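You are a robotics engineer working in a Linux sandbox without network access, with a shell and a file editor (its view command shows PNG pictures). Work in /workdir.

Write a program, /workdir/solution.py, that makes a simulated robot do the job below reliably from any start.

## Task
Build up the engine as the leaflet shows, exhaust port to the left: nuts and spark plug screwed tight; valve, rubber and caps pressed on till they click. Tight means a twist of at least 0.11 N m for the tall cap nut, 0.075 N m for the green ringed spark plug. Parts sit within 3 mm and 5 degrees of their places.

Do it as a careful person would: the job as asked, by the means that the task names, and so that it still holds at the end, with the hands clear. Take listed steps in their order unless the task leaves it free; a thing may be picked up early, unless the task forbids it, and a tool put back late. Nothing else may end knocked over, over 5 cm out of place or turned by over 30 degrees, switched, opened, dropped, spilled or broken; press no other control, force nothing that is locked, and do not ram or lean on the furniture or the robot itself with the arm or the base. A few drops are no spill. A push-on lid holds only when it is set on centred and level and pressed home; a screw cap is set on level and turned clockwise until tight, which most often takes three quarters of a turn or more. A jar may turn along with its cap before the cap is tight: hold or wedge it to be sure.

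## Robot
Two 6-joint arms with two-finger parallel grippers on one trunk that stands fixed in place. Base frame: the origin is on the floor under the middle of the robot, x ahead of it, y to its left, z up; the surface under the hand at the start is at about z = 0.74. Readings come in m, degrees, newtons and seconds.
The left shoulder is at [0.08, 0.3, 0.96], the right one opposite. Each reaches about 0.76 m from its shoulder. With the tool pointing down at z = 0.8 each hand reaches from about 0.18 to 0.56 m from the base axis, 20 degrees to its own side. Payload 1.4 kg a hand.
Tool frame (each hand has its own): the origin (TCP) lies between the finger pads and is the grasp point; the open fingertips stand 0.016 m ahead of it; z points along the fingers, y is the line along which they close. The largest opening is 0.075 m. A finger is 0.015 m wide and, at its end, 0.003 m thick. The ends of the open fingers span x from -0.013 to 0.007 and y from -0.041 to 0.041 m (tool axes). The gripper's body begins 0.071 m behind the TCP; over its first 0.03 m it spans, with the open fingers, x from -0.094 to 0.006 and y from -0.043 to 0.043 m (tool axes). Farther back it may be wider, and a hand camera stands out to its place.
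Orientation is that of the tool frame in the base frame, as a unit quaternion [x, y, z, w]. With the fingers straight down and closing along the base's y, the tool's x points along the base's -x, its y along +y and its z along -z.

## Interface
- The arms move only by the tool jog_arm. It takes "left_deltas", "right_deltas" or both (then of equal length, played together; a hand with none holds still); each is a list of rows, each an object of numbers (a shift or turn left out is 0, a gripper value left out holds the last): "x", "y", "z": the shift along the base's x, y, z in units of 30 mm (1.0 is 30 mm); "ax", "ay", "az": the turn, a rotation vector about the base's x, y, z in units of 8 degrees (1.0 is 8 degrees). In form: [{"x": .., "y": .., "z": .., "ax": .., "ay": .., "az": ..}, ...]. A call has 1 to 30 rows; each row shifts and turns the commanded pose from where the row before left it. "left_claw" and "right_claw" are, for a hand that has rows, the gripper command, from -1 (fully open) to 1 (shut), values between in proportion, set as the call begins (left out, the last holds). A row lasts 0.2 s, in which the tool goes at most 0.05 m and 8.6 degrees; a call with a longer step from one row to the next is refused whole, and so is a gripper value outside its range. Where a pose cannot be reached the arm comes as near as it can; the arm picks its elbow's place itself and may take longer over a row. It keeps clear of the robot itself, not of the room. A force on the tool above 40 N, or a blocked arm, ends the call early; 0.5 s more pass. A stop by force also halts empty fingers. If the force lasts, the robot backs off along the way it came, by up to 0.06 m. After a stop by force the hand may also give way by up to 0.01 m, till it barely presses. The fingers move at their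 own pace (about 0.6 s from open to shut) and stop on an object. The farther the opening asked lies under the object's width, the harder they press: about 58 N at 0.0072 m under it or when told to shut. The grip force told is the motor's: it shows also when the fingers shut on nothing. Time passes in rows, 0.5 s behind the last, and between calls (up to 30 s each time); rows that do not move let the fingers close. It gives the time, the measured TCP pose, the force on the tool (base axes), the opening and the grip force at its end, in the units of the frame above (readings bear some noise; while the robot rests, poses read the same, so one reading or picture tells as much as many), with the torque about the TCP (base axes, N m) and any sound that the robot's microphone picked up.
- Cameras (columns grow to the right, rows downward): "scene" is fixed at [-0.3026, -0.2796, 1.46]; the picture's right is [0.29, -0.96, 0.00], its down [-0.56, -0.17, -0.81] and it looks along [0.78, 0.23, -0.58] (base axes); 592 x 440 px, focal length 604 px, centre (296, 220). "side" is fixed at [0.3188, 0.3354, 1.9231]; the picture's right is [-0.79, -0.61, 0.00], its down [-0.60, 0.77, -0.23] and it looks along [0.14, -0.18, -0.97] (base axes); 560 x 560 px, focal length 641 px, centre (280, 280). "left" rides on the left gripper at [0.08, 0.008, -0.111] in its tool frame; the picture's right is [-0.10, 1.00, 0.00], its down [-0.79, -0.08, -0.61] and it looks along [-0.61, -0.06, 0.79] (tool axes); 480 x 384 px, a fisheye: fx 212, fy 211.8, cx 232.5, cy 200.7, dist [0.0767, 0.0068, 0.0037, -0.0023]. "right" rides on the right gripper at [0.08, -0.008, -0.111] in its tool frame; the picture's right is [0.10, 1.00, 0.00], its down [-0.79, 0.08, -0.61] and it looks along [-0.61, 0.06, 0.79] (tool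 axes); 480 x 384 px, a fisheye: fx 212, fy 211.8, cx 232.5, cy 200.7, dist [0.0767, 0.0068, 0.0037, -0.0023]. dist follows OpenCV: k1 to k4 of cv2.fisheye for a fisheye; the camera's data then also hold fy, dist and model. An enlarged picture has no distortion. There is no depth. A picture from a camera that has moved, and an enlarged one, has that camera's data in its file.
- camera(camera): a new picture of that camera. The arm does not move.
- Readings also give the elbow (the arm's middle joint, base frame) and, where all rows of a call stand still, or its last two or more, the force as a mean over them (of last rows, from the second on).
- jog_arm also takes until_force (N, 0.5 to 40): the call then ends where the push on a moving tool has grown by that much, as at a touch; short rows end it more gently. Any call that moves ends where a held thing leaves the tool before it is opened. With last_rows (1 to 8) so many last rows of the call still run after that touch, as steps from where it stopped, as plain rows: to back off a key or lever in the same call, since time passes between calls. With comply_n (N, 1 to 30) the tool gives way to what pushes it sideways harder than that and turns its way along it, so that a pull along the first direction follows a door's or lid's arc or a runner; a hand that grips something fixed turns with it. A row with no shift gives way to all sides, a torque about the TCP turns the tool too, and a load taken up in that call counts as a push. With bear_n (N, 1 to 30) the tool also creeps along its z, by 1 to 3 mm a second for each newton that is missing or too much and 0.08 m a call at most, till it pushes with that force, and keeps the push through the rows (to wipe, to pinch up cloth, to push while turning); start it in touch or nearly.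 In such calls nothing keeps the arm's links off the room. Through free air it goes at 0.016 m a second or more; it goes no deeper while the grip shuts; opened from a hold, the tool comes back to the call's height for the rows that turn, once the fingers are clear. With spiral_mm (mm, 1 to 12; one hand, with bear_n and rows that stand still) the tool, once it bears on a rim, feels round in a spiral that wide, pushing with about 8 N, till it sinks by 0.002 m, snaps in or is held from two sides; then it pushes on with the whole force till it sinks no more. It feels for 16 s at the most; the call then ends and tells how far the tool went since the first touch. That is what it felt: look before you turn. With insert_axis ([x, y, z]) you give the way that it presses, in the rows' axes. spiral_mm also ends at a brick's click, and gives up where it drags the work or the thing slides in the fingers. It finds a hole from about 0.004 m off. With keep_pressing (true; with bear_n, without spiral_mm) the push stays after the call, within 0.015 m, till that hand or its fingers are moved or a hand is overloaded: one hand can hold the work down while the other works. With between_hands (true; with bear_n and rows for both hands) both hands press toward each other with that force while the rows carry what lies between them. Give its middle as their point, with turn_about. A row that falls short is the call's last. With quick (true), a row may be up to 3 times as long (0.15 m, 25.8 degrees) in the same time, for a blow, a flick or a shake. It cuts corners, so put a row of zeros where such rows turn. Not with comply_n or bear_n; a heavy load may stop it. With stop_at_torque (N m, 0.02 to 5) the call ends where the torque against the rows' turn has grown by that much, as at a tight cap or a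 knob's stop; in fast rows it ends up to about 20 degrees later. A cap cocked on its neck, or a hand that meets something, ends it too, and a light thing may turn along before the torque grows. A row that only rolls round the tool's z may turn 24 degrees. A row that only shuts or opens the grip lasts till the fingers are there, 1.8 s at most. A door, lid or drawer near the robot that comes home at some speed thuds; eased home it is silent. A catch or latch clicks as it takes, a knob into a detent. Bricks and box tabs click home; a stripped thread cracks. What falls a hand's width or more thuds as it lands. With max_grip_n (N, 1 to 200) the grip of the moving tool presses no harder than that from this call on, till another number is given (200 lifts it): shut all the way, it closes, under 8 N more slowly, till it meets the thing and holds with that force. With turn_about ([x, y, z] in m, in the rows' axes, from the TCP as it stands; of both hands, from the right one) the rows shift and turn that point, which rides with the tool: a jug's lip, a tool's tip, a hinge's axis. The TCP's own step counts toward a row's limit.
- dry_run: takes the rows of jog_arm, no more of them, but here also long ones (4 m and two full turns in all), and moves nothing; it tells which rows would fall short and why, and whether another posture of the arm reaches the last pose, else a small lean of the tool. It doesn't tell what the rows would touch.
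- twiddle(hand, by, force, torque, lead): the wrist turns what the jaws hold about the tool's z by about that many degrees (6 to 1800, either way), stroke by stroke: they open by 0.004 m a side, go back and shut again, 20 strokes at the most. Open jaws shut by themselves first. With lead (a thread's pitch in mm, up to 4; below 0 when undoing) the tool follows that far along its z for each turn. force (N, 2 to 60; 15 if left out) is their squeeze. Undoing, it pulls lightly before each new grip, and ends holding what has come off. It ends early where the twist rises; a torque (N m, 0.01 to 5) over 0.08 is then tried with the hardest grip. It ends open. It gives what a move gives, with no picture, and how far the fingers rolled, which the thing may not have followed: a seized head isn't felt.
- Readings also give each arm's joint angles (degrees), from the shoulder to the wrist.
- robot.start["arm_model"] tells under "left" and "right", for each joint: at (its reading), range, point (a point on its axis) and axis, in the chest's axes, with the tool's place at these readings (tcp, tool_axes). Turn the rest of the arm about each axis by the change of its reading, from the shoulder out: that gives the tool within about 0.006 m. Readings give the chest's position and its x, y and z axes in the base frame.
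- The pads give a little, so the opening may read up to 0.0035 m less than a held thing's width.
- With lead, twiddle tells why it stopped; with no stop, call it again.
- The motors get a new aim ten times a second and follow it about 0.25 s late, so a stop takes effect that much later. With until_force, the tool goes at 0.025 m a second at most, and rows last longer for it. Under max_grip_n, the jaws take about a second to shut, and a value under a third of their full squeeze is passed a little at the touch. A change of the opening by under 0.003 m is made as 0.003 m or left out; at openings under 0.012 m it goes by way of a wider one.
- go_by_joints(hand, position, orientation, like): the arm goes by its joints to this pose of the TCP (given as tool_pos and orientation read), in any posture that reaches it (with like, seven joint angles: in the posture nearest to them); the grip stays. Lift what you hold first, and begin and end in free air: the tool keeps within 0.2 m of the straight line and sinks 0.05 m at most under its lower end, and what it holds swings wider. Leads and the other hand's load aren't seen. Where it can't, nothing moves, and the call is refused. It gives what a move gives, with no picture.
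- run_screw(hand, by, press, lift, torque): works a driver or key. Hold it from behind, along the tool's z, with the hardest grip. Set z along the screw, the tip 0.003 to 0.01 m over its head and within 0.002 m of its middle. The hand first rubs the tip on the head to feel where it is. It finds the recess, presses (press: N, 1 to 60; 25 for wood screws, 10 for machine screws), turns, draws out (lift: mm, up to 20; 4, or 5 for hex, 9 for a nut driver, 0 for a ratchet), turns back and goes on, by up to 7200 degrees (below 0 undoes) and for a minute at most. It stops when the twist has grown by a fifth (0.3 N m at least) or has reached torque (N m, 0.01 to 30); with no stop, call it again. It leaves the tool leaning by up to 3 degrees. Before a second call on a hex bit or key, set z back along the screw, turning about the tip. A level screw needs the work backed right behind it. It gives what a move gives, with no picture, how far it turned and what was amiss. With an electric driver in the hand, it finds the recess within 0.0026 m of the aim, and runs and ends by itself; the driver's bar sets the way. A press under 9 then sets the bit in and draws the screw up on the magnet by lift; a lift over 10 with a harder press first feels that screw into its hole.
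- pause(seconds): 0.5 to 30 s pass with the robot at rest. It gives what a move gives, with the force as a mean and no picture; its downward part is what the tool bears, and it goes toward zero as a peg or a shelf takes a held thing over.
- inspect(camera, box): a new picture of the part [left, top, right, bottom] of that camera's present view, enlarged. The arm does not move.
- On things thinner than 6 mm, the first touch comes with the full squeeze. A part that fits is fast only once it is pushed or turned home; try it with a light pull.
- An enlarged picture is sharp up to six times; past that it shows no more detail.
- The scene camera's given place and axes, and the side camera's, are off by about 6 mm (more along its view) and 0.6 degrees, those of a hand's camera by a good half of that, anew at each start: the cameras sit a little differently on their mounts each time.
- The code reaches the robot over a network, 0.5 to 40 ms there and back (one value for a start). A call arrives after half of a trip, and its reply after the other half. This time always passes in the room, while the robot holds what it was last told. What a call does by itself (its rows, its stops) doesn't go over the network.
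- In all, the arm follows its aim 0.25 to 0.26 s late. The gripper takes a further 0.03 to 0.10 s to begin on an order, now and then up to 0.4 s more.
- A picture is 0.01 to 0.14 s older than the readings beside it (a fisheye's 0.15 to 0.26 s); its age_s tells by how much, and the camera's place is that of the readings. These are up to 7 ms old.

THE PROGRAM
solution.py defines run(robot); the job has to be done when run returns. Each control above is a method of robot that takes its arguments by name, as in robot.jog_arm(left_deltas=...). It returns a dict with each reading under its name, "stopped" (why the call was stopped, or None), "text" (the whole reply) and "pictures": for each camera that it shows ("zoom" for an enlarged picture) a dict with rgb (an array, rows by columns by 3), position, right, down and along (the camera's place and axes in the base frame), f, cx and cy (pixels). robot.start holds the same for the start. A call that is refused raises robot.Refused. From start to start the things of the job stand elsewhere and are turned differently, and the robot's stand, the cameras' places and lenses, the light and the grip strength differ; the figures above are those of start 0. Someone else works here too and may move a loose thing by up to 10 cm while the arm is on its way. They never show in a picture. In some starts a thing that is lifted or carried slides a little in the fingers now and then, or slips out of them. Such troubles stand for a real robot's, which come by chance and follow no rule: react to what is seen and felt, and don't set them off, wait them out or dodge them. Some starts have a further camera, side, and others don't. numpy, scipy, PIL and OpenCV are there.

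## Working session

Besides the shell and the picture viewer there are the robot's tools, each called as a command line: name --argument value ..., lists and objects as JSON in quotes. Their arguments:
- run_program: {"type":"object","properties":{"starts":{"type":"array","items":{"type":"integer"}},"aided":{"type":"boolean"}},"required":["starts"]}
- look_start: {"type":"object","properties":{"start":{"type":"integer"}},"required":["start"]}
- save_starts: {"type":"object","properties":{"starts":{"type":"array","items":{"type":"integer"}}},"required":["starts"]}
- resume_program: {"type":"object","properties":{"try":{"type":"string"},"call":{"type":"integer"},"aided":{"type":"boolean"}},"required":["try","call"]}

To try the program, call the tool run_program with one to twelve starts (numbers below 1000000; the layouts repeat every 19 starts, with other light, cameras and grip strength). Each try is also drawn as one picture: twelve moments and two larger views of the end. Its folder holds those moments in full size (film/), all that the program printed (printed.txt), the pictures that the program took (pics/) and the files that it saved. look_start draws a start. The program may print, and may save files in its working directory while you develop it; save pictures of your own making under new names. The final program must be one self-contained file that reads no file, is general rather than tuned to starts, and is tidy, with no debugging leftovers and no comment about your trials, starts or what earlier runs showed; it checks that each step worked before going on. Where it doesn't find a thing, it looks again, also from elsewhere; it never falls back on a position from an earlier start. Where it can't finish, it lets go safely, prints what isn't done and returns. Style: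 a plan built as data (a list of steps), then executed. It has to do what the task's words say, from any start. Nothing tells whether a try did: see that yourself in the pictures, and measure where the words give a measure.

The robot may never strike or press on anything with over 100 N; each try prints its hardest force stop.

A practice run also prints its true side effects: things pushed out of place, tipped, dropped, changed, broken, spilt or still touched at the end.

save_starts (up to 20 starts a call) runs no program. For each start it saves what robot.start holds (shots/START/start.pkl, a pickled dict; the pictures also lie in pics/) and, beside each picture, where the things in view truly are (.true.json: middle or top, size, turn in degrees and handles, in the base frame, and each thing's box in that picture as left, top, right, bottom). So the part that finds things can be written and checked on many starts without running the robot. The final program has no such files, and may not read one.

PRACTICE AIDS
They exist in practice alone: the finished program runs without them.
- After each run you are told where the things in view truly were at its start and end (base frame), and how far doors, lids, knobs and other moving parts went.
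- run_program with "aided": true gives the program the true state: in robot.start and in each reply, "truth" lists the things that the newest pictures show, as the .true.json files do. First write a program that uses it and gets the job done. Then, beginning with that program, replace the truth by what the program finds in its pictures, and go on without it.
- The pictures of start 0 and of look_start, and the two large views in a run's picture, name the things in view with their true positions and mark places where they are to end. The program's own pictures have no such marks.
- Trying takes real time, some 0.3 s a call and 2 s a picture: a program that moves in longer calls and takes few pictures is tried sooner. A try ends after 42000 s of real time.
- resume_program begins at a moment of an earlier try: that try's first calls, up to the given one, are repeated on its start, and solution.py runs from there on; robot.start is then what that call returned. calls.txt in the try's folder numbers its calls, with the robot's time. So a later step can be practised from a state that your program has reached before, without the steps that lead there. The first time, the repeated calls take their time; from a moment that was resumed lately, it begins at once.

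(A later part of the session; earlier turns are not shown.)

run_program --starts '[0,1,2,3,4,5,6,7,8,9]'

```text
start 0: the program ran to its end; ended at 90 s after 91 calls; force stops 0; side effects: none; picture: runs/046_start0/film.png
truly, at the start (base frame, m): base gasket middle [0.546, 0.226, 0.755], turned -135.0 degrees; copper head gasket middle [0.631, 0.312, 0.755], turned -135.0 degrees; finned barrel middle [0.677, 0.128, 0.777], turned -108.0 degrees; cylinder head middle [0.797, 0.244, 0.756], turned -70.0 degrees; hollow dowel middle [0.549, 0.329, 0.748], turned 131.0 degrees; hollow dowel middle [0.577, -0.137, 0.748], turned -74.0 degrees; thick washer middle [0.412, 0.118, 0.756], turned -135.0 degrees; thick washer middle [0.377, 0.083, 0.756], turned -135.0 degrees; thick washer middle [0.342, 0.047, 0.756], turned -135.0 degrees; thick washer middle [0.306, 0.012, 0.756], turned -135.0 degrees; tall cap nut middle [0.446, 0.052, 0.754], turned 167.0 degrees; tall cap nut middle [0.337, 0.097, 0.747], turned -22.0 degrees; tall cap nut middle [0.412, 0.011, 0.754], turned 81.0 degrees; tall cap nut middle [0.253, -0.034, 0.752], turned -47.0 degrees; green ringed spark plug middle [0.323, -0.139, 0.757], turned -135.0 degrees; plug cap middle [0.477, -0.206, 0.75], turned 31.0 degrees
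truly, at the end (base frame, m): base gasket middle [0.546, 0.226, 0.755], turned -135.0 degrees; copper head gasket middle [0.631, 0.312, 0.755], turned -135.0 degrees; finned barrel middle [0.677, 0.128, 0.777], turned -108.0 degrees; cylinder head middle [0.797, 0.244, 0.756], turned -70.0 degrees; hollow dowel middle [0.549, 0.329, 0.748], turned 131.0 degrees; hollow dowel middle [0.577, -0.137, 0.748], turned -74.0 degrees; thick washer middle [0.412, 0.118, 0.756], turned -135.0 degrees; thick washer middle [0.377, 0.083, 0.756], turned -135.0 degrees; thick washer middle [0.342, 0.047, 0.756], turned -135.0 degrees; thick washer middle [0.306, 0.012, 0.756], turned -135.0 degrees; tall cap nut middle [0.446, 0.052, 0.754], turned 167.0 degrees; tall cap nut middle [0.337, 0.097, 0.747], turned -22.0 degrees; tall cap nut middle [0.412, 0.011, 0.754], turned 81.0 degrees; tall cap nut middle [0.253, -0.034, 0.752], turned -47.0 degrees; green ringed spark plug middle [0.323, -0.139, 0.757], turned -135.0 degrees; plug cap middle [0.477, -0.206, 0.75], turned 31.0 degrees
CK call 44 t 50 cpu 3 bearings
stops 7 views 34
CK call 91 t 90 cpu 5 scanned

start 1: the program ran to its end; ended at 109 s after 126 calls; force stops 0; side effects: none; picture: runs/046_start1/film.png
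truly, at the start (base frame, m): base gasket middle [0.28, 0.121, 0.755], turned -85.0 degrees; copper head gasket middle [0.269, 0.241, 0.755], turned -85.0 degrees; finned barrel middle [0.415, 0.088, 0.777], turned -66.0 degrees; cylinder head middle [0.431, 0.293, 0.756], turned -84.0 degrees; hollow dowel middle [0.527, -0.141, 0.748], turned -106.0 degrees; hollow dowel middle [0.515, -0.236, 0.748], turned 165.0 degrees; thick washer middle [0.2, -0.032, 0.756], turned -92.0 degrees; thick washer middle [0.199, -0.082, 0.756], turned -92.0 degrees; thick washer middle [0.197, -0.132, 0.756], turned -92.0 degrees; thick washer middle [0.196, -0.182, 0.756], turned -92.0 degrees; tall cap nut middle [0.31, 0.04, 0.747], turned -117.0 degrees; tall cap nut middle [0.268, -0.111, 0.754], turned 87.0 degrees; tall cap nut middle [0.33, -0.179, 0.753], turned 160.0 degrees; tall cap nut middle [0.238, -0.184, 0.761], turned -92.0 degrees; green ringed spark plug middle [0.359, -0.291, 0.751], turned -48.0 degrees; plug cap middle [0.526, -0.278, 0.75], turned -17.0 degrees
truly, at the end (base frame, m): base gasket middle [0.28, 0.121, 0.755], turned -85.0 degrees; copper head gasket middle [0.269, 0.241, 0.755], turned -85.0 degrees; finned barrel middle [0.415, 0.088, 0.777], turned -66.0 degrees; cylinder head middle [0.431, 0.293, 0.756], turned -84.0 degrees; hollow dowel middle [0.527, -0.141, 0.748], turned -106.0 degrees; hollow dowel middle [0.515, -0.236, 0.748], turned 165.0 degrees; thick washer middle [0.2, -0.032, 0.756], turned -92.0 degrees; thick washer middle [0.199, -0.082, 0.756], turned -92.0 degrees; thick washer middle [0.197, -0.132, 0.756], turned -92.0 degrees; thick washer middle [0.196, -0.182, 0.756], turned -92.0 degrees; tall cap nut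 middle [0.31, 0.04, 0.747], turned -117.0 degrees; tall cap nut middle [0.268, -0.111, 0.754], turned 87.0 degrees; tall cap nut middle [0.33, -0.179, 0.753], turned 160.0 degrees; tall cap nut middle [0.238, -0.184, 0.761], turned -92.0 degrees; green ringed spark plug middle [0.359, -0.291, 0.751], turned -48.0 degrees; plug cap middle [0.526, -0.278, 0.75], turned -17.0 degrees
CK call 44 t 48 cpu 4 bearings
stops 12 views 59
CK call 126 t 109 cpu 7 scanned

start 2: the program ran to its end; ended at 114 s after 127 calls; force stops 0; side effects: none; picture: runs/046_start2/film.png
truly, at the start (base frame, m): base gasket middle [0.362, 0.07, 0.755], turned -90.0 degrees; copper head gasket middle [0.362, 0.19, 0.755], turned -90.0 degrees; finned barrel middle [0.56, -0.003, 0.777], turned -106.0 degrees; cylinder head middle [0.535, 0.171, 0.756], turned 133.0 degrees; hollow dowel middle [0.435, 0.264, 0.748], turned -134.0 degrees; hollow dowel middle [0.602, -0.404, 0.748], turned 145.0 degrees; thick washer middle [0.358, -0.075, 0.756], turned -90.0 degrees; thick washer middle [0.358, -0.125, 0.756], turned -90.0 degrees; thick washer middle [0.358, -0.175, 0.756], turned -90.0 degrees; thick washer middle [0.358, -0.225, 0.756], turned -90.0 degrees; tall cap nut middle [0.316, -0.056, 0.747], turned -10.0 degrees; tall cap nut middle [0.443, -0.1, 0.751], turned 112.0 degrees; tall cap nut middle [0.455, -0.188, 0.747], turned 177.0 degrees; tall cap nut middle [0.307, -0.313, 0.747], turned 61.0 degrees; green ringed spark plug middle [0.506, -0.37, 0.75], turned -115.0 degrees; plug cap middle [0.708, -0.264, 0.75], turned 58.0 degrees
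truly, at the end (base frame, m): base gasket middle [0.362, 0.07, 0.755], turned -90.0 degrees; copper head gasket middle [0.362, 0.19, 0.755], turned -90.0 degrees; finned barrel middle [0.56, -0.003, 0.777], turned -106.0 degrees; cylinder head middle [0.535, 0.171, 0.756], turned 133.0 degrees; hollow dowel middle [0.435, 0.264, 0.748], turned -134.0 degrees; hollow dowel middle [0.602, -0.404, 0.748], turned 145.0 degrees; thick washer middle [0.358, -0.075, 0.756], turned -90.0 degrees; thick washer middle [0.358, -0.125, 0.756], turned -90.0 degrees; thick washer middle [0.358, -0.175, 0.756], turned -90.0 degrees; thick washer middle [0.358, -0.225, 0.756], turned -90.0 degrees; tall cap nut middle [0.316, -0.056, 0.747], turned -10.0 degrees; tall cap nut middle [0.443, -0.1, 0.751], turned 112.0 degrees; tall cap nut middle [0.455, -0.188, 0.747], turned 177.0 degrees; tall cap nut middle [0.307, -0.313, 0.747], turned 61.0 degrees; green ringed spark plug middle [0.506, -0.37, 0.75], turned -115.0 degrees; plug cap middle [0.708, -0.264, 0.75], turned 58.0 degrees
CK call 41 t 45 cpu 3 bearings
stops 14 views 64
CK call 127 t 113 cpu 5 scanned

start 3: the program ran to its end; ended at 83 s after 94 calls; force stops 0; side effects: none; picture: runs/046_start3/film.png
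truly, at the start (base frame, m): base gasket middle [0.545, 0.183, 0.755], turned -135.0 degrees; copper head gasket middle [0.629, 0.268, 0.755], turned -135.0 degrees; finned barrel middle [0.611, 0.067, 0.777], turned 57.0 degrees; cylinder head middle [0.796, 0.238, 0.756], turned 16.0 degrees; hollow dowel middle [0.53, 0.286, 0.748], turned -59.0 degrees; hollow dowel middle [0.425, -0.334, 0.748], turned -166.0 degrees; thick washer middle [0.412, 0.118, 0.756], turned -135.0 degrees; thick washer middle [0.377, 0.083, 0.756], turned -135.0 degrees; thick washer middle [0.342, 0.047, 0.756], turned -135.0 degrees; thick washer middle [0.306, 0.012, 0.756], turned -135.0 degrees; tall cap nut middle [0.476, 0.084, 0.754], turned 12.0 degrees; tall cap nut middle [0.377, 0.161, 0.747], turned -179.0 degrees; tall cap nut middle [0.371, 0.018, 0.761], turned -135.0 degrees; tall cap nut middle [0.294, 0.071, 0.747], turned 97.0 degrees; green ringed spark plug middle [0.469, -0.172, 0.756], turned -149.0 degrees; plug cap middle [0.373, -0.232, 0.75], turned 113.0 degrees
truly, at the end (base frame, m): base gasket middle [0.545, 0.183, 0.755], turned -135.0 degrees; copper head gasket middle [0.629, 0.268, 0.755], turned -135.0 degrees; finned barrel middle [0.611, 0.067, 0.777], turned 57.0 degrees; cylinder head middle [0.796, 0.238, 0.756], turned 16.0 degrees; hollow dowel middle [0.53, 0.286, 0.748], turned -59.0 degrees; hollow dowel middle [0.425, -0.334, 0.748], turned -166.0 degrees; thick washer middle [0.412, 0.118, 0.756], turned -135.0 degrees; thick washer middle [0.377, 0.083, 0.756], turned -135.0 degrees; thick washer middle [0.342, 0.047, 0.756], turned -135.0 degrees; thick washer middle [0.306, 0.012, 0.756], turned -135.0 degrees; tall cap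 nut middle [0.476, 0.084, 0.754], turned 12.0 degrees; tall cap nut middle [0.377, 0.161, 0.747], turned -179.0 degrees; tall cap nut middle [0.371, 0.018, 0.761], turned -135.0 degrees; tall cap nut middle [0.294, 0.071, 0.747], turned 97.0 degrees; green ringed spark plug middle [0.469, -0.172, 0.756], turned -149.0 degrees; plug cap middle [0.373, -0.232, 0.75], turned 113.0 degrees
CK call 44 t 48 cpu 3 bearings
stops 6 views 38
CK call 94 t 84 cpu 5 scanned

start 4: the program ran to its end; ended at 90 s after 91 calls; force stops 0; side effects: none; picture: runs/046_start4/film.png
truly, at the start (base frame, m): base gasket middle [0.569, 0.177, 0.755], turned -125.0 degrees; copper head gasket middle [0.637, 0.275, 0.755], turned -125.0 degrees; finned barrel middle [0.659, -0.001, 0.777], turned -9.0 degrees; cylinder head middle [0.751, 0.141, 0.756], turned -94.0 degrees; hollow dowel middle [0.561, 0.042, 0.748], turned -7.0 degrees; hollow dowel middle [0.341, 0.056, 0.748], turned 175.0 degrees; thick washer middle [0.448, 0.083, 0.756], turned -135.0 degrees; thick washer middle [0.412, 0.047, 0.756], turned -135.0 degrees; thick washer middle [0.377, 0.012, 0.756], turned -135.0 degrees; thick washer middle [0.342, -0.023, 0.756], turned -135.0 degrees; tall cap nut middle [0.433, 0.14, 0.747], turned 21.0 degrees; tall cap nut middle [0.442, 0.018, 0.761], turned -135.0 degrees; tall cap nut middle [0.421, -0.037, 0.754], turned -42.0 degrees; tall cap nut middle [0.373, -0.082, 0.754], turned -158.0 degrees; green ringed spark plug middle [0.326, -0.17, 0.75], turned 35.0 degrees; plug cap middle [0.509, -0.366, 0.75], turned -61.0 degrees
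truly, at the end (base frame, m): base gasket middle [0.569, 0.177, 0.755], turned -125.0 degrees; copper head gasket middle [0.637, 0.275, 0.755], turned -125.0 degrees; finned barrel middle [0.659, -0.001, 0.777], turned -9.0 degrees; cylinder head middle [0.751, 0.141, 0.756], turned -94.0 degrees; hollow dowel middle [0.561, 0.042, 0.748], turned -7.0 degrees; hollow dowel middle [0.341, 0.056, 0.748], turned 175.0 degrees; thick washer middle [0.448, 0.083, 0.756], turned -135.0 degrees; thick washer middle [0.412, 0.047, 0.756], turned -135.0 degrees; thick washer middle [0.377, 0.012, 0.756], turned -135.0 degrees; thick washer middle [0.342, -0.023, 0.756], turned -135.0 degrees; tall cap nut middle [0.433, 0.14, 0.747], turned 21.0 degrees; tall cap nut middle [0.442, 0.018, 0.761], turned -135.0 degrees; tall cap nut middle [0.421, -0.037, 0.754], turned -42.0 degrees; tall cap nut middle [0.373, -0.082, 0.754], turned -158.0 degrees; green ringed spark plug middle [0.326, -0.17, 0.75], turned 35.0 degrees; plug cap middle [0.509, -0.366, 0.75], turned -61.0 degrees
CK call 44 t 49 cpu 4 bearings
stops 6 views 34
CK call 91 t 90 cpu 5 scanned

start 5: the program ran to its end; ended at 85 s after 87 calls; force stops 0; side effects: none; picture: runs/046_start5/film.png
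truly, at the start (base frame, m): base gasket middle [0.587, 0.174, 0.755], turned -144.0 degrees; copper head gasket middle [0.684, 0.245, 0.755], turned -144.0 degrees; finned barrel middle [0.633, -0.012, 0.777], turned -121.0 degrees; cylinder head middle [0.759, 0.124, 0.756], turned 81.0 degrees; hollow dowel middle [0.257, -0.061, 0.748], turned -103.0 degrees; hollow dowel middle [0.55, -0.25, 0.748], turned 63.0 degrees; thick washer middle [0.448, 0.083, 0.756], turned -135.0 degrees; thick washer middle [0.412, 0.047, 0.756], turned -135.0 degrees; thick washer middle [0.377, 0.012, 0.756], turned -135.0 degrees; thick washer middle [0.342, -0.023, 0.756], turned -135.0 degrees; tall cap nut middle [0.513, 0.073, 0.754], turned 154.0 degrees; tall cap nut middle [0.483, -0.014, 0.747], turned -33.0 degrees; tall cap nut middle [0.329, 0.041, 0.747], turned -77.0 degrees; tall cap nut middle [0.384, -0.076, 0.754], turned -83.0 degrees; green ringed spark plug middle [0.502, -0.309, 0.75], turned -168.0 degrees; plug cap middle [0.213, -0.22, 0.75], turned -144.0 degrees
truly, at the end (base frame, m): base gasket middle [0.587, 0.174, 0.755], turned -144.0 degrees; copper head gasket middle [0.684, 0.245, 0.755], turned -144.0 degrees; finned barrel middle [0.633, -0.012, 0.777], turned -121.0 degrees; cylinder head middle [0.759, 0.124, 0.756], turned 81.0 degrees; hollow dowel middle [0.257, -0.061, 0.748], turned -103.0 degrees; hollow dowel middle [0.55, -0.25, 0.748], turned 63.0 degrees; thick washer middle [0.448, 0.083, 0.756], turned -135.0 degrees; thick washer middle [0.412, 0.047, 0.756], turned -135.0 degrees; thick washer middle [0.377, 0.012, 0.756], turned -135.0 degrees; thick washer middle [0.342, -0.023, 0.756], turned -135.0 degrees;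 tall cap nut middle [0.513, 0.073, 0.754], turned 154.0 degrees; tall cap nut middle [0.483, -0.014, 0.747], turned -33.0 degrees; tall cap nut middle [0.329, 0.041, 0.747], turned -77.0 degrees; tall cap nut middle [0.384, -0.076, 0.754], turned -83.0 degrees; green ringed spark plug middle [0.502, -0.309, 0.75], turned -168.0 degrees; plug cap middle [0.213, -0.22, 0.75], turned -144.0 degrees
CK call 43 t 50 cpu 3 bearings
stops 6 views 33
CK call 87 t 85 cpu 4 scanned

start 6: the program ran to its end; ended at 89 s after 101 calls; force stops 0; side effects: none; picture: runs/046_start6/film.png
truly, at the start (base frame, m): base gasket middle [0.515, 0.145, 0.755], turned -140.0 degrees; copper head gasket middle [0.606, 0.223, 0.755], turned -140.0 degrees; finned barrel middle [0.597, -0.013, 0.777], turned 123.0 degrees; cylinder head middle [0.759, 0.074, 0.756], turned -122.0 degrees; thick washer middle [0.412, 0.047, 0.756], turned -135.0 degrees; thick washer middle [0.377, 0.012, 0.756], turned -135.0 degrees; thick washer middle [0.342, -0.023, 0.756], turned -135.0 degrees; thick washer middle [0.306, -0.059, 0.756], turned -135.0 degrees; tall cap nut middle [0.442, 0.018, 0.761], turned -135.0 degrees; tall cap nut middle [0.407, -0.018, 0.761], turned -135.0 degrees; tall cap nut middle [0.371, -0.053, 0.761], turned -135.0 degrees; tall cap nut middle [0.287, -0.153, 0.747], turned 59.0 degrees; green ringed spark plug middle [0.266, -0.195, 0.75], turned 88.0 degrees; plug cap middle [0.522, -0.4, 0.75], turned -20.0 degrees; reed valve middle [0.553, -0.252, 0.762], turned -102.0 degrees; inlet rubber middle [0.468, -0.33, 0.755], turned 23.0 degrees
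truly, at the end (base frame, m): base gasket middle [0.515, 0.145, 0.755], turned -140.0 degrees; copper head gasket middle [0.606, 0.223, 0.755], turned -140.0 degrees; finned barrel middle [0.597, -0.013, 0.777], turned 123.0 degrees; cylinder head middle [0.759, 0.074, 0.756], turned -122.0 degrees; thick washer middle [0.412, 0.047, 0.756], turned -135.0 degrees; thick washer middle [0.377, 0.012, 0.756], turned -135.0 degrees; thick washer middle [0.342, -0.023, 0.756], turned -135.0 degrees; thick washer middle [0.306, -0.059, 0.756], turned -135.0 degrees; tall cap nut middle [0.442, 0.018, 0.761], turned -135.0 degrees; tall cap nut middle [0.407, -0.018, 0.761], turned -135.0 degrees; tall cap nut middle [0.371, -0.053, 0.761], turned -135.0 degrees; tall cap nut middle [0.287, -0.153, 0.747], turned 59.0 degrees; green ringed spark plug middle [0.266, -0.195, 0.75], turned 88.0 degrees; plug cap middle [0.522, -0.4, 0.75], turned -20.0 degrees; reed valve middle [0.553, -0.252, 0.762], turned -102.0 degrees; inlet rubber middle [0.468, -0.33, 0.755], turned 23.0 degrees
CK call 44 t 50 cpu 4 bearings
stops 8 views 44
CK call 101 t 89 cpu 5 scanned

start 7: the program ran to its end; ended at 98 s after 104 calls; force stops 0; side effects: none; picture: runs/046_start7/film.png
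truly, at the start (base frame, m): base gasket middle [0.51, 0.216, 0.755], turned -130.0 degrees; copper head gasket middle [0.587, 0.308, 0.755], turned -130.0 degrees; finned barrel middle [0.619, 0.046, 0.777], turned -25.0 degrees; cylinder head middle [0.718, 0.178, 0.756], turned -17.0 degrees; hollow dowel middle [0.503, 0.104, 0.756], turned -8.0 degrees; hollow dowel middle [0.462, 0.028, 0.748], turned -111.0 degrees; thick washer middle [0.412, 0.118, 0.756], turned -135.0 degrees; thick washer middle [0.377, 0.083, 0.756], turned -135.0 degrees; thick washer middle [0.342, 0.047, 0.756], turned -135.0 degrees; thick washer middle [0.306, 0.012, 0.756], turned -135.0 degrees; tall cap nut middle [0.554, 0.142, 0.747], turned 17.0 degrees; tall cap nut middle [0.361, 0.144, 0.747], turned 163.0 degrees; tall cap nut middle [0.382, -0.013, 0.754], turned 96.0 degrees; tall cap nut middle [0.344, -0.076, 0.747], turned 162.0 degrees; green ringed spark plug middle [0.629, -0.266, 0.75], turned -47.0 degrees; plug cap middle [0.246, -0.113, 0.75], turned -67.0 degrees
truly, at the end (base frame, m): base gasket middle [0.51, 0.216, 0.755], turned -130.0 degrees; copper head gasket middle [0.587, 0.308, 0.755], turned -130.0 degrees; finned barrel middle [0.619, 0.046, 0.777], turned -25.0 degrees; cylinder head middle [0.718, 0.178, 0.756], turned -17.0 degrees; hollow dowel middle [0.503, 0.104, 0.756], turned -8.0 degrees; hollow dowel middle [0.462, 0.028, 0.748], turned -111.0 degrees; thick washer middle [0.412, 0.118, 0.756], turned -135.0 degrees; thick washer middle [0.377, 0.083, 0.756], turned -135.0 degrees; thick washer middle [0.342, 0.047, 0.756], turned -135.0 degrees; thick washer middle [0.306, 0.012, 0.756], turned -135.0 degrees; tall cap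 nut middle [0.554, 0.142, 0.747], turned 17.0 degrees; tall cap nut middle [0.361, 0.144, 0.747], turned 163.0 degrees; tall cap nut middle [0.382, -0.013, 0.754], turned 96.0 degrees; tall cap nut middle [0.344, -0.076, 0.747], turned 162.0 degrees; green ringed spark plug middle [0.629, -0.266, 0.75], turned -47.0 degrees; plug cap middle [0.246, -0.113, 0.75], turned -67.0 degrees
CK call 49 t 51 cpu 3 bearings
stops 7 views 41
CK call 104 t 98 cpu 5 scanned

start 8: the program ran to its end; ended at 121 s after 129 calls; force stops 0; side effects: none; picture: runs/046_start8/film.png
truly, at the start (base frame, m): base gasket middle [0.35, 0.105, 0.755], turned -90.0 degrees; copper head gasket middle [0.35, 0.225, 0.755], turned -90.0 degrees; finned barrel middle [0.497, 0.145, 0.777], turned -171.0 degrees; cylinder head middle [0.499, 0.273, 0.756], turned 177.0 degrees; hollow dowel middle [0.404, 0.351, 0.748], turned -37.0 degrees; hollow dowel middle [0.309, -0.278, 0.748], turned -175.0 degrees; thick washer middle [0.308, -0.025, 0.756], turned -90.0 degrees; thick washer middle [0.308, -0.075, 0.756], turned -90.0 degrees; thick washer middle [0.308, -0.125, 0.756], turned -90.0 degrees; thick washer middle [0.308, -0.175, 0.756], turned -90.0 degrees; tall cap nut middle [0.375, 0.021, 0.754], turned 75.0 degrees; tall cap nut middle [0.383, -0.041, 0.754], turned 119.0 degrees; tall cap nut middle [0.399, -0.147, 0.746], turned 152.0 degrees; tall cap nut middle [0.277, -0.209, 0.746], turned -179.0 degrees; green ringed spark plug middle [0.396, -0.234, 0.749], turned 178.0 degrees; plug cap middle [0.372, -0.317, 0.75], turned -109.0 degrees
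truly, at the end (base frame, m): base gasket middle [0.35, 0.105, 0.755], turned -90.0 degrees; copper head gasket middle [0.35, 0.225, 0.755], turned -90.0 degrees; finned barrel middle [0.497, 0.145, 0.777], turned -171.0 degrees; cylinder head middle [0.499, 0.273, 0.756], turned 177.0 degrees; hollow dowel middle [0.404, 0.351, 0.748], turned -37.0 degrees; hollow dowel middle [0.309, -0.278, 0.748], turned -175.0 degrees; thick washer middle [0.308, -0.025, 0.756], turned -90.0 degrees; thick washer middle [0.308, -0.075, 0.756], turned -90.0 degrees; thick washer middle [0.308, -0.125, 0.756], turned -90.0 degrees; thick washer middle [0.308, -0.175, 0.756], turned -90.0 degrees; tall cap nut middle [0.375, 0.021, 0.754], turned 75.0 degrees; tall cap nut middle [0.383, -0.041, 0.754], turned 119.0 degrees; tall cap nut middle [0.399, -0.147, 0.746], turned 152.0 degrees; tall cap nut middle [0.277, -0.209, 0.746], turned -179.0 degrees; green ringed spark plug middle [0.396, -0.234, 0.749], turned 178.0 degrees; plug cap middle [0.372, -0.317, 0.75], turned -109.0 degrees
CK call 43 t 53 cpu 3 bearings
stops 14 views 62
CK call 129 t 121 cpu 5 scanned

start 9: the program ran to its end; ended at 138 s after 134 calls; force stops 0; side effects: none; picture: runs/046_start9/film.png
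truly, at the start (base frame, m): base gasket middle [0.32, 0.125, 0.755], turned -105.0 degrees; copper head gasket middle [0.351, 0.241, 0.755], turned -105.0 degrees; finned barrel middle [0.511, 0.103, 0.777], turned 93.0 degrees; cylinder head middle [0.511, 0.3, 0.756], turned -16.0 degrees; hollow dowel middle [0.662, 0.052, 0.748], turned -68.0 degrees; hollow dowel middle [0.408, -0.37, 0.748], turned -119.0 degrees; thick washer middle [0.308, -0.025, 0.756], turned -90.0 degrees; thick washer middle [0.308, -0.075, 0.756], turned -90.0 degrees; thick washer middle [0.308, -0.125, 0.756], turned -90.0 degrees; thick washer middle [0.308, -0.175, 0.756], turned -90.0 degrees; tall cap nut middle [0.392, -0.057, 0.752], turned 65.0 degrees; tall cap nut middle [0.405, -0.104, 0.747], turned -170.0 degrees; tall cap nut middle [0.35, -0.125, 0.761], turned -90.0 degrees; tall cap nut middle [0.293, -0.274, 0.747], turned -171.0 degrees; green ringed spark plug middle [0.586, -0.253, 0.75], turned -114.0 degrees; plug cap middle [0.474, -0.322, 0.75], turned -133.0 degrees
truly, at the end (base frame, m): base gasket middle [0.32, 0.125, 0.755], turned -105.0 degrees; copper head gasket middle [0.351, 0.241, 0.755], turned -105.0 degrees; finned barrel middle [0.511, 0.103, 0.777], turned 93.0 degrees; cylinder head middle [0.511, 0.3, 0.756], turned -16.0 degrees; hollow dowel middle [0.662, 0.052, 0.748], turned -68.0 degrees; hollow dowel middle [0.408, -0.37, 0.748], turned -119.0 degrees; thick washer middle [0.308, -0.025, 0.756], turned -90.0 degrees; thick washer middle [0.308, -0.075, 0.756], turned -90.0 degrees; thick washer middle [0.308, -0.125, 0.756], turned -90.0 degrees; thick washer middle [0.308, -0.175, 0.756], turned -90.0 degrees; tall cap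 nut middle [0.392, -0.057, 0.752], turned 65.0 degrees; tall cap nut middle [0.405, -0.104, 0.747], turned -170.0 degrees; tall cap nut middle [0.35, -0.125, 0.761], turned -90.0 degrees; tall cap nut middle [0.293, -0.274, 0.747], turned -171.0 degrees; green ringed spark plug middle [0.586, -0.253, 0.75], turned -114.0 degrees; plug cap middle [0.474, -0.322, 0.75], turned -133.0 degrees
CK call 43 t 55 cpu 3 bearings
stops 14 views 65
CK call 134 t 138 cpu 5 scanned
```

run_program --starts '[10,11,12,13,14,15,16,17,18]'

```text
start 10: the program ran to its end; ended at 107 s after 133 calls; force stops 0; side effects: none; picture: runs/047_start10/film.png
truly, at the start (base frame, m): base gasket middle [0.351, 0.209, 0.755], turned -95.0 degrees; copper head gasket middle [0.361, 0.328, 0.755], turned -95.0 degrees; finned barrel middle [0.516, 0.255, 0.777], turned -121.0 degrees; cylinder head middle [0.448, 0.46, 0.756], turned 27.0 degrees; hollow dowel middle [0.497, 0.128, 0.748], turned 134.0 degrees; hollow dowel middle [0.565, -0.078, 0.754], turned 74.0 degrees; thick washer middle [0.308, 0.075, 0.756], turned -90.0 degrees; thick washer middle [0.308, 0.025, 0.756], turned -90.0 degrees; thick washer middle [0.308, -0.025, 0.756], turned -90.0 degrees; thick washer middle [0.308, -0.075, 0.756], turned -90.0 degrees; tall cap nut middle [0.273, 0.164, 0.747], turned -91.0 degrees; tall cap nut middle [0.247, 0.102, 0.747], turned 90.0 degrees; tall cap nut middle [0.337, 0.004, 0.754], turned -66.0 degrees; tall cap nut middle [0.274, -0.056, 0.751], turned -85.0 degrees; green ringed spark plug middle [0.425, -0.111, 0.756], turned 81.0 degrees; plug cap middle [0.429, -0.198, 0.75], turned -112.0 degrees
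truly, at the end (base frame, m): base gasket middle [0.351, 0.209, 0.755], turned -95.0 degrees; copper head gasket middle [0.361, 0.328, 0.755], turned -95.0 degrees; finned barrel middle [0.516, 0.255, 0.777], turned -121.0 degrees; cylinder head middle [0.448, 0.46, 0.756], turned 27.0 degrees; hollow dowel middle [0.497, 0.128, 0.748], turned 134.0 degrees; hollow dowel middle [0.565, -0.078, 0.754], turned 74.0 degrees; thick washer middle [0.308, 0.075, 0.756], turned -90.0 degrees; thick washer middle [0.308, 0.025, 0.756], turned -90.0 degrees; thick washer middle [0.308, -0.025, 0.756], turned -90.0 degrees; thick washer middle [0.308, -0.075, 0.756], turned -90.0 degrees; tall cap nut middle [0.273, 0.164, 0.747], turned -91.0 degrees; tall cap nut middle [0.247, 0.102, 0.747], turned 90.0 degrees; tall cap nut middle [0.337, 0.004, 0.754], turned -66.0 degrees; tall cap nut middle [0.274, -0.056, 0.751], turned -85.0 degrees; green ringed spark plug middle [0.425, -0.111, 0.756], turned 81.0 degrees; plug cap middle [0.429, -0.198, 0.75], turned -112.0 degrees
CK call 43 t 46 cpu 3 bearings
stops 14 views 68
CK call 133 t 107 cpu 6 scanned

start 11: the program ran to its end; ended at 85 s after 92 calls; force stops 0; side effects: none; picture: runs/047_start11/film.png
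truly, at the start (base frame, m): base gasket middle [0.545, 0.182, 0.755], turned -135.0 degrees; copper head gasket middle [0.631, 0.266, 0.755], turned -135.0 degrees; finned barrel middle [0.638, 0.054, 0.777], turned 82.0 degrees; cylinder head middle [0.807, 0.23, 0.756], turned -84.0 degrees; hollow dowel middle [0.443, 0.21, 0.748], turned -46.0 degrees; hollow dowel middle [0.26, -0.03, 0.756], turned -85.0 degrees; thick washer middle [0.412, 0.118, 0.756], turned -135.0 degrees; thick washer middle [0.377, 0.083, 0.756], turned -135.0 degrees; thick washer middle [0.342, 0.047, 0.756], turned -135.0 degrees; thick washer middle [0.306, 0.012, 0.756], turned -135.0 degrees; tall cap nut middle [0.461, 0.061, 0.754], turned 119.0 degrees; tall cap nut middle [0.354, 0.139, 0.747], turned -13.0 degrees; tall cap nut middle [0.374, -0.022, 0.754], turned -112.0 degrees; tall cap nut middle [0.23, -0.099, 0.747], turned 80.0 degrees; green ringed spark plug middle [0.29, -0.294, 0.791], turned -121.0 degrees; plug cap middle [0.276, -0.196, 0.75], turned -126.0 degrees
truly, at the end (base frame, m): base gasket middle [0.545, 0.182, 0.755], turned -135.0 degrees; copper head gasket middle [0.631, 0.266, 0.755], turned -135.0 degrees; finned barrel middle [0.638, 0.054, 0.777], turned 82.0 degrees; cylinder head middle [0.807, 0.23, 0.756], turned -84.0 degrees; hollow dowel middle [0.443, 0.21, 0.748], turned -46.0 degrees; hollow dowel middle [0.26, -0.03, 0.756], turned -85.0 degrees; thick washer middle [0.412, 0.118, 0.756], turned -135.0 degrees; thick washer middle [0.377, 0.083, 0.756], turned -135.0 degrees; thick washer middle [0.342, 0.047, 0.756], turned -135.0 degrees; thick washer middle [0.306, 0.012, 0.756], turned -135.0 degrees; tall cap nut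 middle [0.461, 0.061, 0.754], turned 119.0 degrees; tall cap nut middle [0.354, 0.139, 0.747], turned -13.0 degrees; tall cap nut middle [0.374, -0.022, 0.754], turned -112.0 degrees; tall cap nut middle [0.23, -0.099, 0.747], turned 80.0 degrees; green ringed spark plug middle [0.29, -0.294, 0.791], turned -121.0 degrees; plug cap middle [0.276, -0.196, 0.75], turned -126.0 degrees
CK call 44 t 49 cpu 3 bearings
stops 6 views 37
CK call 92 t 85 cpu 5 scanned

start 12: the program ran to its end; ended at 112 s after 128 calls; force stops 0; side effects: none; picture: runs/047_start12/film.png
truly, at the start (base frame, m): base gasket middle [0.228, 0.459, 0.755], turned -92.0 degrees; copper head gasket middle [0.232, 0.579, 0.755], turned -92.0 degrees; finned barrel middle [0.387, 0.444, 0.777], turned -144.0 degrees; cylinder head middle [0.406, 0.645, 0.756], turned -53.0 degrees; hollow dowel middle [0.526, 0.463, 0.748], turned -106.0 degrees; hollow dowel middle [0.301, 0.166, 0.748], turned -42.0 degrees; thick washer middle [0.208, 0.325, 0.756], turned -90.0 degrees; thick washer middle [0.208, 0.275, 0.756], turned -90.0 degrees; thick washer middle [0.208, 0.225, 0.756], turned -90.0 degrees; thick washer middle [0.208, 0.175, 0.756], turned -90.0 degrees; tall cap nut middle [0.309, 0.323, 0.75], turned 44.0 degrees; tall cap nut middle [0.301, 0.264, 0.747], turned -36.0 degrees; tall cap nut middle [0.25, 0.225, 0.761], turned -90.0 degrees; tall cap nut middle [0.195, 0.059, 0.747], turned -110.0 degrees; green ringed spark plug middle [0.619, 0.011, 0.75], turned 100.0 degrees; plug cap middle [0.234, 0.003, 0.75], turned 139.0 degrees
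truly, at the end (base frame, m): base gasket middle [0.228, 0.459, 0.755], turned -92.0 degrees; copper head gasket middle [0.232, 0.579, 0.755], turned -92.0 degrees; finned barrel middle [0.387, 0.444, 0.777], turned -144.0 degrees; cylinder head middle [0.406, 0.645, 0.756], turned -53.0 degrees; hollow dowel middle [0.526, 0.463, 0.748], turned -106.0 degrees; hollow dowel middle [0.301, 0.166, 0.748], turned -42.0 degrees; thick washer middle [0.208, 0.325, 0.756], turned -90.0 degrees; thick washer middle [0.208, 0.275, 0.756], turned -90.0 degrees; thick washer middle [0.208, 0.225, 0.756], turned -90.0 degrees; thick washer middle [0.208, 0.175, 0.756], turned -90.0 degrees; tall cap nut middle [0.309, 0.323, 0.75], turned 44.0 degrees; tall cap nut middle [0.301, 0.264, 0.747], turned -36.0 degrees; tall cap nut middle [0.25, 0.225, 0.761], turned -90.0 degrees; tall cap nut middle [0.195, 0.059, 0.747], turned -110.0 degrees; green ringed spark plug middle [0.619, 0.011, 0.75], turned 100.0 degrees; plug cap middle [0.234, 0.003, 0.75], turned 139.0 degrees
CK call 43 t 50 cpu 3 bearings
stops 14 views 64
CK call 128 t 112 cpu 6 scanned

start 13: the program ran to its end; ended at 110 s after 129 calls; force stops 0; side effects: none; picture: runs/047_start13/film.png
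truly, at the start (base frame, m): base gasket middle [0.304, 0.174, 0.755], turned -77.0 degrees; copper head gasket middle [0.276, 0.291, 0.755], turned -77.0 degrees; finned barrel middle [0.466, 0.135, 0.777], turned 27.0 degrees; cylinder head middle [0.418, 0.378, 0.756], turned 168.0 degrees; hollow dowel middle [0.606, 0.166, 0.748], turned -130.0 degrees; hollow dowel middle [0.214, -0.06, 0.748], turned 166.0 degrees; thick washer middle [0.258, 0.025, 0.756], turned -90.0 degrees; thick washer middle [0.258, -0.025, 0.756], turned -90.0 degrees; thick washer middle [0.258, -0.075, 0.756], turned -90.0 degrees; thick washer middle [0.258, -0.125, 0.756], turned -90.0 degrees; tall cap nut middle [0.367, 0.064, 0.747], turned -84.0 degrees; tall cap nut middle [0.356, -0.118, 0.747], turned -4.0 degrees; tall cap nut middle [0.333, -0.152, 0.754], turned -129.0 degrees; tall cap nut middle [0.224, -0.168, 0.751], turned -77.0 degrees; green ringed spark plug middle [0.481, -0.411, 0.771], turned -129.0 degrees; plug cap middle [0.632, -0.34, 0.75], turned 157.0 degrees
truly, at the end (base frame, m): base gasket middle [0.304, 0.174, 0.755], turned -77.0 degrees; copper head gasket middle [0.276, 0.291, 0.755], turned -77.0 degrees; finned barrel middle [0.466, 0.135, 0.777], turned 27.0 degrees; cylinder head middle [0.418, 0.378, 0.756], turned 168.0 degrees; hollow dowel middle [0.606, 0.166, 0.748], turned -130.0 degrees; hollow dowel middle [0.214, -0.06, 0.748], turned 166.0 degrees; thick washer middle [0.258, 0.025, 0.756], turned -90.0 degrees; thick washer middle [0.258, -0.025, 0.756], turned -90.0 degrees; thick washer middle [0.258, -0.075, 0.756], turned -90.0 degrees; thick washer middle [0.258, -0.125, 0.756], turned -90.0 degrees; tall cap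 nut middle [0.367, 0.064, 0.747], turned -84.0 degrees; tall cap nut middle [0.356, -0.118, 0.747], turned -4.0 degrees; tall cap nut middle [0.333, -0.152, 0.754], turned -129.0 degrees; tall cap nut middle [0.224, -0.168, 0.751], turned -77.0 degrees; green ringed spark plug middle [0.481, -0.411, 0.771], turned -129.0 degrees; plug cap middle [0.632, -0.34, 0.75], turned 157.0 degrees
CK call 44 t 49 cpu 3 bearings
stops 13 views 63
CK call 129 t 110 cpu 7 scanned

start 14: the program ran to its end; ended at 89 s after 97 calls; force stops 0; side effects: none; picture: runs/047_start14/film.png
truly, at the start (base frame, m): base gasket middle [0.521, 0.106, 0.755], turned -141.0 degrees; copper head gasket middle [0.615, 0.182, 0.755], turned -141.0 degrees; finned barrel middle [0.652, 0.009, 0.777], turned -103.0 degrees; cylinder head middle [0.77, 0.098, 0.756], turned 45.0 degrees; hollow dowel middle [0.677, 0.29, 0.748], turned -165.0 degrees; hollow dowel middle [0.547, -0.214, 0.748], turned 101.0 degrees; thick washer middle [0.382, 0.042, 0.756], turned -138.0 degrees; thick washer middle [0.345, 0.008, 0.756], turned -138.0 degrees; thick washer middle [0.308, -0.025, 0.756], turned -138.0 degrees; thick washer middle [0.27, -0.059, 0.756], turned -138.0 degrees; tall cap nut middle [0.583, -0.11, 0.753], turned -104.0 degrees; tall cap nut middle [0.416, -0.053, 0.746], turned -73.0 degrees; tall cap nut middle [0.39, -0.111, 0.75], turned 50.0 degrees; tall cap nut middle [0.314, -0.115, 0.754], turned 26.0 degrees; green ringed spark plug middle [0.395, -0.451, 0.749], turned -180.0 degrees; plug cap middle [0.465, -0.337, 0.75], turned -145.0 degrees
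truly, at the end (base frame, m): base gasket middle [0.521, 0.106, 0.755], turned -141.0 degrees; copper head gasket middle [0.615, 0.182, 0.755], turned -141.0 degrees; finned barrel middle [0.652, 0.009, 0.777], turned -103.0 degrees; cylinder head middle [0.77, 0.098, 0.756], turned 45.0 degrees; hollow dowel middle [0.677, 0.29, 0.748], turned -165.0 degrees; hollow dowel middle [0.547, -0.214, 0.748], turned 101.0 degrees; thick washer middle [0.382, 0.042, 0.756], turned -138.0 degrees; thick washer middle [0.345, 0.008, 0.756], turned -138.0 degrees; thick washer middle [0.308, -0.025, 0.756], turned -138.0 degrees; thick washer middle [0.27, -0.059, 0.756], turned -138.0 degrees; tall cap nut middle [0.583, -0.11, 0.753], turned -104.0 degrees; tall cap nut middle [0.416, -0.053, 0.746], turned -73.0 degrees; tall cap nut middle [0.39, -0.111, 0.75], turned 50.0 degrees; tall cap nut middle [0.314, -0.115, 0.754], turned 26.0 degrees; green ringed spark plug middle [0.395, -0.451, 0.749], turned -180.0 degrees; plug cap middle [0.465, -0.337, 0.75], turned -145.0 degrees
CK call 44 t 50 cpu 3 bearings
stops 7 views 41
CK call 97 t 89 cpu 5 scanned

start 15: the program ran to its end; ended at 99 s after 98 calls; force stops 0; side effects: none; picture: runs/047_start15/film.png
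truly, at the start (base frame, m): base gasket middle [0.488, 0.161, 0.755], turned -136.0 degrees; copper head gasket middle [0.574, 0.244, 0.755], turned -136.0 degrees; finned barrel middle [0.596, 0.02, 0.777], turned 38.0 degrees; cylinder head middle [0.733, 0.165, 0.756], turned -20.0 degrees; hollow dowel middle [0.533, 0.07, 0.748], turned 50.0 degrees; hollow dowel middle [0.395, 0.058, 0.756], turned -108.0 degrees; thick washer middle [0.377, 0.083, 0.756], turned -135.0 degrees; thick washer middle [0.342, 0.047, 0.756], turned -135.0 degrees; thick washer middle [0.306, 0.012, 0.756], turned -135.0 degrees; thick washer middle [0.271, -0.023, 0.756], turned -135.0 degrees; tall cap nut middle [0.479, 0.054, 0.747], turned 40.0 degrees; tall cap nut middle [0.398, -0.002, 0.754], turned 63.0 degrees; tall cap nut middle [0.336, -0.018, 0.761], turned -135.0 degrees; tall cap nut middle [0.186, -0.09, 0.747], turned -40.0 degrees; green ringed spark plug middle [0.319, -0.358, 0.75], turned 125.0 degrees; plug cap middle [0.466, -0.219, 0.75], turned -110.0 degrees
truly, at the end (base frame, m): base gasket middle [0.488, 0.161, 0.755], turned -136.0 degrees; copper head gasket middle [0.574, 0.244, 0.755], turned -136.0 degrees; finned barrel middle [0.596, 0.02, 0.777], turned 38.0 degrees; cylinder head middle [0.733, 0.165, 0.756], turned -20.0 degrees; hollow dowel middle [0.533, 0.07, 0.748], turned 50.0 degrees; hollow dowel middle [0.395, 0.058, 0.756], turned -108.0 degrees; thick washer middle [0.377, 0.083, 0.756], turned -135.0 degrees; thick washer middle [0.342, 0.047, 0.756], turned -135.0 degrees; thick washer middle [0.306, 0.012, 0.756], turned -135.0 degrees; thick washer middle [0.271, -0.023, 0.756], turned -135.0 degrees; tall cap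 nut middle [0.479, 0.054, 0.747], turned 40.0 degrees; tall cap nut middle [0.398, -0.002, 0.754], turned 63.0 degrees; tall cap nut middle [0.336, -0.018, 0.761], turned -135.0 degrees; tall cap nut middle [0.186, -0.09, 0.747], turned -40.0 degrees; green ringed spark plug middle [0.319, -0.358, 0.75], turned 125.0 degrees; plug cap middle [0.466, -0.219, 0.75], turned -110.0 degrees
CK call 44 t 52 cpu 3 bearings
stops 8 views 39
CK call 98 t 99 cpu 5 scanned

start 16: the program ran to its end; ended at 116 s after 131 calls; force stops 0; side effects: none; picture: runs/047_start16/film.png
truly, at the start (base frame, m): base gasket middle [0.28, 0.164, 0.755], turned -97.0 degrees; copper head gasket middle [0.296, 0.283, 0.755], turned -97.0 degrees; finned barrel middle [0.44, 0.126, 0.777], turned 118.0 degrees; cylinder head middle [0.441, 0.286, 0.756], turned -80.0 degrees; hollow dowel middle [0.488, 0.005, 0.754], turned -15.0 degrees; hollow dowel middle [0.213, 0.069, 0.748], turned 175.0 degrees; thick washer middle [0.258, 0.025, 0.756], turned -90.0 degrees; thick washer middle [0.258, -0.025, 0.756], turned -90.0 degrees; thick washer middle [0.258, -0.075, 0.756], turned -90.0 degrees; thick washer middle [0.258, -0.125, 0.756], turned -90.0 degrees; tall cap nut middle [0.346, 0.045, 0.747], turned -179.0 degrees; tall cap nut middle [0.346, -0.067, 0.746], turned -166.0 degrees; tall cap nut middle [0.298, -0.101, 0.754], turned 91.0 degrees; tall cap nut middle [0.328, -0.135, 0.754], turned 5.0 degrees; green ringed spark plug middle [0.529, -0.198, 0.753], turned 0.0 degrees; plug cap middle [0.306, -0.273, 0.75], turned 166.0 degrees
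truly, at the end (base frame, m): base gasket middle [0.28, 0.164, 0.755], turned -97.0 degrees; copper head gasket middle [0.296, 0.283, 0.755], turned -97.0 degrees; finned barrel middle [0.44, 0.126, 0.777], turned 118.0 degrees; cylinder head middle [0.441, 0.286, 0.756], turned -80.0 degrees; hollow dowel middle [0.488, 0.005, 0.754], turned -15.0 degrees; hollow dowel middle [0.213, 0.069, 0.748], turned 175.0 degrees; thick washer middle [0.258, 0.025, 0.756], turned -90.0 degrees; thick washer middle [0.258, -0.025, 0.756], turned -90.0 degrees; thick washer middle [0.258, -0.075, 0.756], turned -90.0 degrees; thick washer middle [0.258, -0.125, 0.756], turned -90.0 degrees; tall cap nut middle [0.346, 0.045, 0.747], turned -179.0 degrees; tall cap nut middle [0.346, -0.067, 0.746], turned -166.0 degrees; tall cap nut middle [0.298, -0.101, 0.754], turned 91.0 degrees; tall cap nut middle [0.328, -0.135, 0.754], turned 5.0 degrees; green ringed spark plug middle [0.529, -0.198, 0.753], turned 0.0 degrees; plug cap middle [0.306, -0.273, 0.75], turned 166.0 degrees
CK call 44 t 49 cpu 3 bearings
stops 14 views 64
CK call 131 t 116 cpu 6 scanned

start 17: the program ran to its end; ended at 90 s after 95 calls; force stops 0; side effects: none; picture: runs/047_start17/film.png
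truly, at the start (base frame, m): base gasket middle [0.564, 0.176, 0.755], turned -132.0 degrees; copper head gasket middle [0.644, 0.265, 0.755], turned -132.0 degrees; finned barrel middle [0.657, 0.091, 0.777], turned -158.0 degrees; cylinder head middle [0.774, 0.239, 0.756], turned -49.0 degrees; hollow dowel middle [0.401, -0.021, 0.748], turned -176.0 degrees; hollow dowel middle [0.527, 0.095, 0.748], turned -114.0 degrees; thick washer middle [0.412, 0.118, 0.756], turned -135.0 degrees; thick washer middle [0.377, 0.083, 0.756], turned -135.0 degrees; thick washer middle [0.342, 0.047, 0.756], turned -135.0 degrees; thick washer middle [0.306, 0.012, 0.756], turned -135.0 degrees; tall cap nut middle [0.477, 0.206, 0.747], turned -99.0 degrees; tall cap nut middle [0.348, 0.102, 0.751], turned 20.0 degrees; tall cap nut middle [0.312, 0.087, 0.747], turned 65.0 degrees; tall cap nut middle [0.372, -0.077, 0.752], turned 137.0 degrees; green ringed spark plug middle [0.467, -0.225, 0.749], turned -10.0 degrees; plug cap middle [0.204, -0.087, 0.75], turned -151.0 degrees
truly, at the end (base frame, m): base gasket middle [0.564, 0.176, 0.755], turned -132.0 degrees; copper head gasket middle [0.644, 0.265, 0.755], turned -132.0 degrees; finned barrel middle [0.657, 0.091, 0.777], turned -158.0 degrees; cylinder head middle [0.774, 0.239, 0.756], turned -49.0 degrees; hollow dowel middle [0.401, -0.021, 0.748], turned -176.0 degrees; hollow dowel middle [0.527, 0.095, 0.748], turned -114.0 degrees; thick washer middle [0.412, 0.118, 0.756], turned -135.0 degrees; thick washer middle [0.377, 0.083, 0.756], turned -135.0 degrees; thick washer middle [0.342, 0.047, 0.756], turned -135.0 degrees; thick washer middle [0.306, 0.012, 0.756], turned -135.0 degrees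; tall cap nut middle [0.477, 0.206, 0.747], turned -99.0 degrees; tall cap nut middle [0.348, 0.102, 0.751], turned 20.0 degrees; tall cap nut middle [0.312, 0.087, 0.747], turned 65.0 degrees; tall cap nut middle [0.372, -0.077, 0.752], turned 137.0 degrees; green ringed spark plug middle [0.467, -0.225, 0.749], turned -10.0 degrees; plug cap middle [0.204, -0.087, 0.75], turned -151.0 degrees
CK call 44 t 50 cpu 3 bearings
stops 6 views 38
CK call 95 t 90 cpu 4 scanned

start 18: the program ran to its end; ended at 129 s after 139 calls; force stops 0; side effects: none; picture: runs/047_start18/film.png
truly, at the start (base frame, m): base gasket middle [0.352, 0.232, 0.755], turned -79.0 degrees; copper head gasket middle [0.33, 0.349, 0.755], turned -79.0 degrees; finned barrel middle [0.641, -0.035, 0.777], turned -178.0 degrees; cylinder head middle [0.481, 0.403, 0.756], turned 16.0 degrees; hollow dowel middle [0.352, 0.037, 0.756], turned -62.0 degrees; hollow dowel middle [0.622, -0.144, 0.748], turned 157.0 degrees; thick washer middle [0.308, 0.075, 0.756], turned -90.0 degrees; thick washer middle [0.308, 0.025, 0.756], turned -90.0 degrees; thick washer middle [0.308, -0.025, 0.756], turned -90.0 degrees; thick washer middle [0.308, -0.075, 0.756], turned -90.0 degrees; tall cap nut middle [0.383, 0.042, 0.754], turned -104.0 degrees; tall cap nut middle [0.249, 0.004, 0.747], turned 149.0 degrees; tall cap nut middle [0.346, -0.243, 0.747], turned 138.0 degrees; tall cap nut middle [0.42, -0.093, 0.753], turned -128.0 degrees; green ringed spark plug middle [0.477, -0.233, 0.749], turned 71.0 degrees; plug cap middle [0.559, -0.224, 0.75], turned -36.0 degrees
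truly, at the end (base frame, m): base gasket middle [0.352, 0.232, 0.755], turned -79.0 degrees; copper head gasket middle [0.33, 0.349, 0.755], turned -79.0 degrees; finned barrel middle [0.641, -0.035, 0.777], turned -178.0 degrees; cylinder head middle [0.481, 0.403, 0.756], turned 16.0 degrees; hollow dowel middle [0.352, 0.037, 0.756], turned -62.0 degrees; hollow dowel middle [0.622, -0.144, 0.748], turned 157.0 degrees; thick washer middle [0.308, 0.075, 0.756], turned -90.0 degrees; thick washer middle [0.308, 0.025, 0.756], turned -90.0 degrees; thick washer middle [0.308, -0.025, 0.756], turned -90.0 degrees; thick washer middle [0.308, -0.075, 0.756], turned -90.0 degrees; tall cap nut middle [0.383, 0.042, 0.754], turned -104.0 degrees; tall cap nut middle [0.249, 0.004, 0.747], turned 149.0 degrees; tall cap nut middle [0.346, -0.243, 0.747], turned 138.0 degrees; tall cap nut middle [0.42, -0.093, 0.753], turned -128.0 degrees; green ringed spark plug middle [0.477, -0.233, 0.749], turned 71.0 degrees; plug cap middle [0.559, -0.224, 0.75], turned -36.0 degrees
CK call 48 t 53 cpu 3 bearings
stops 14 views 67
CK call 139 t 128 cpu 6 scanned
```

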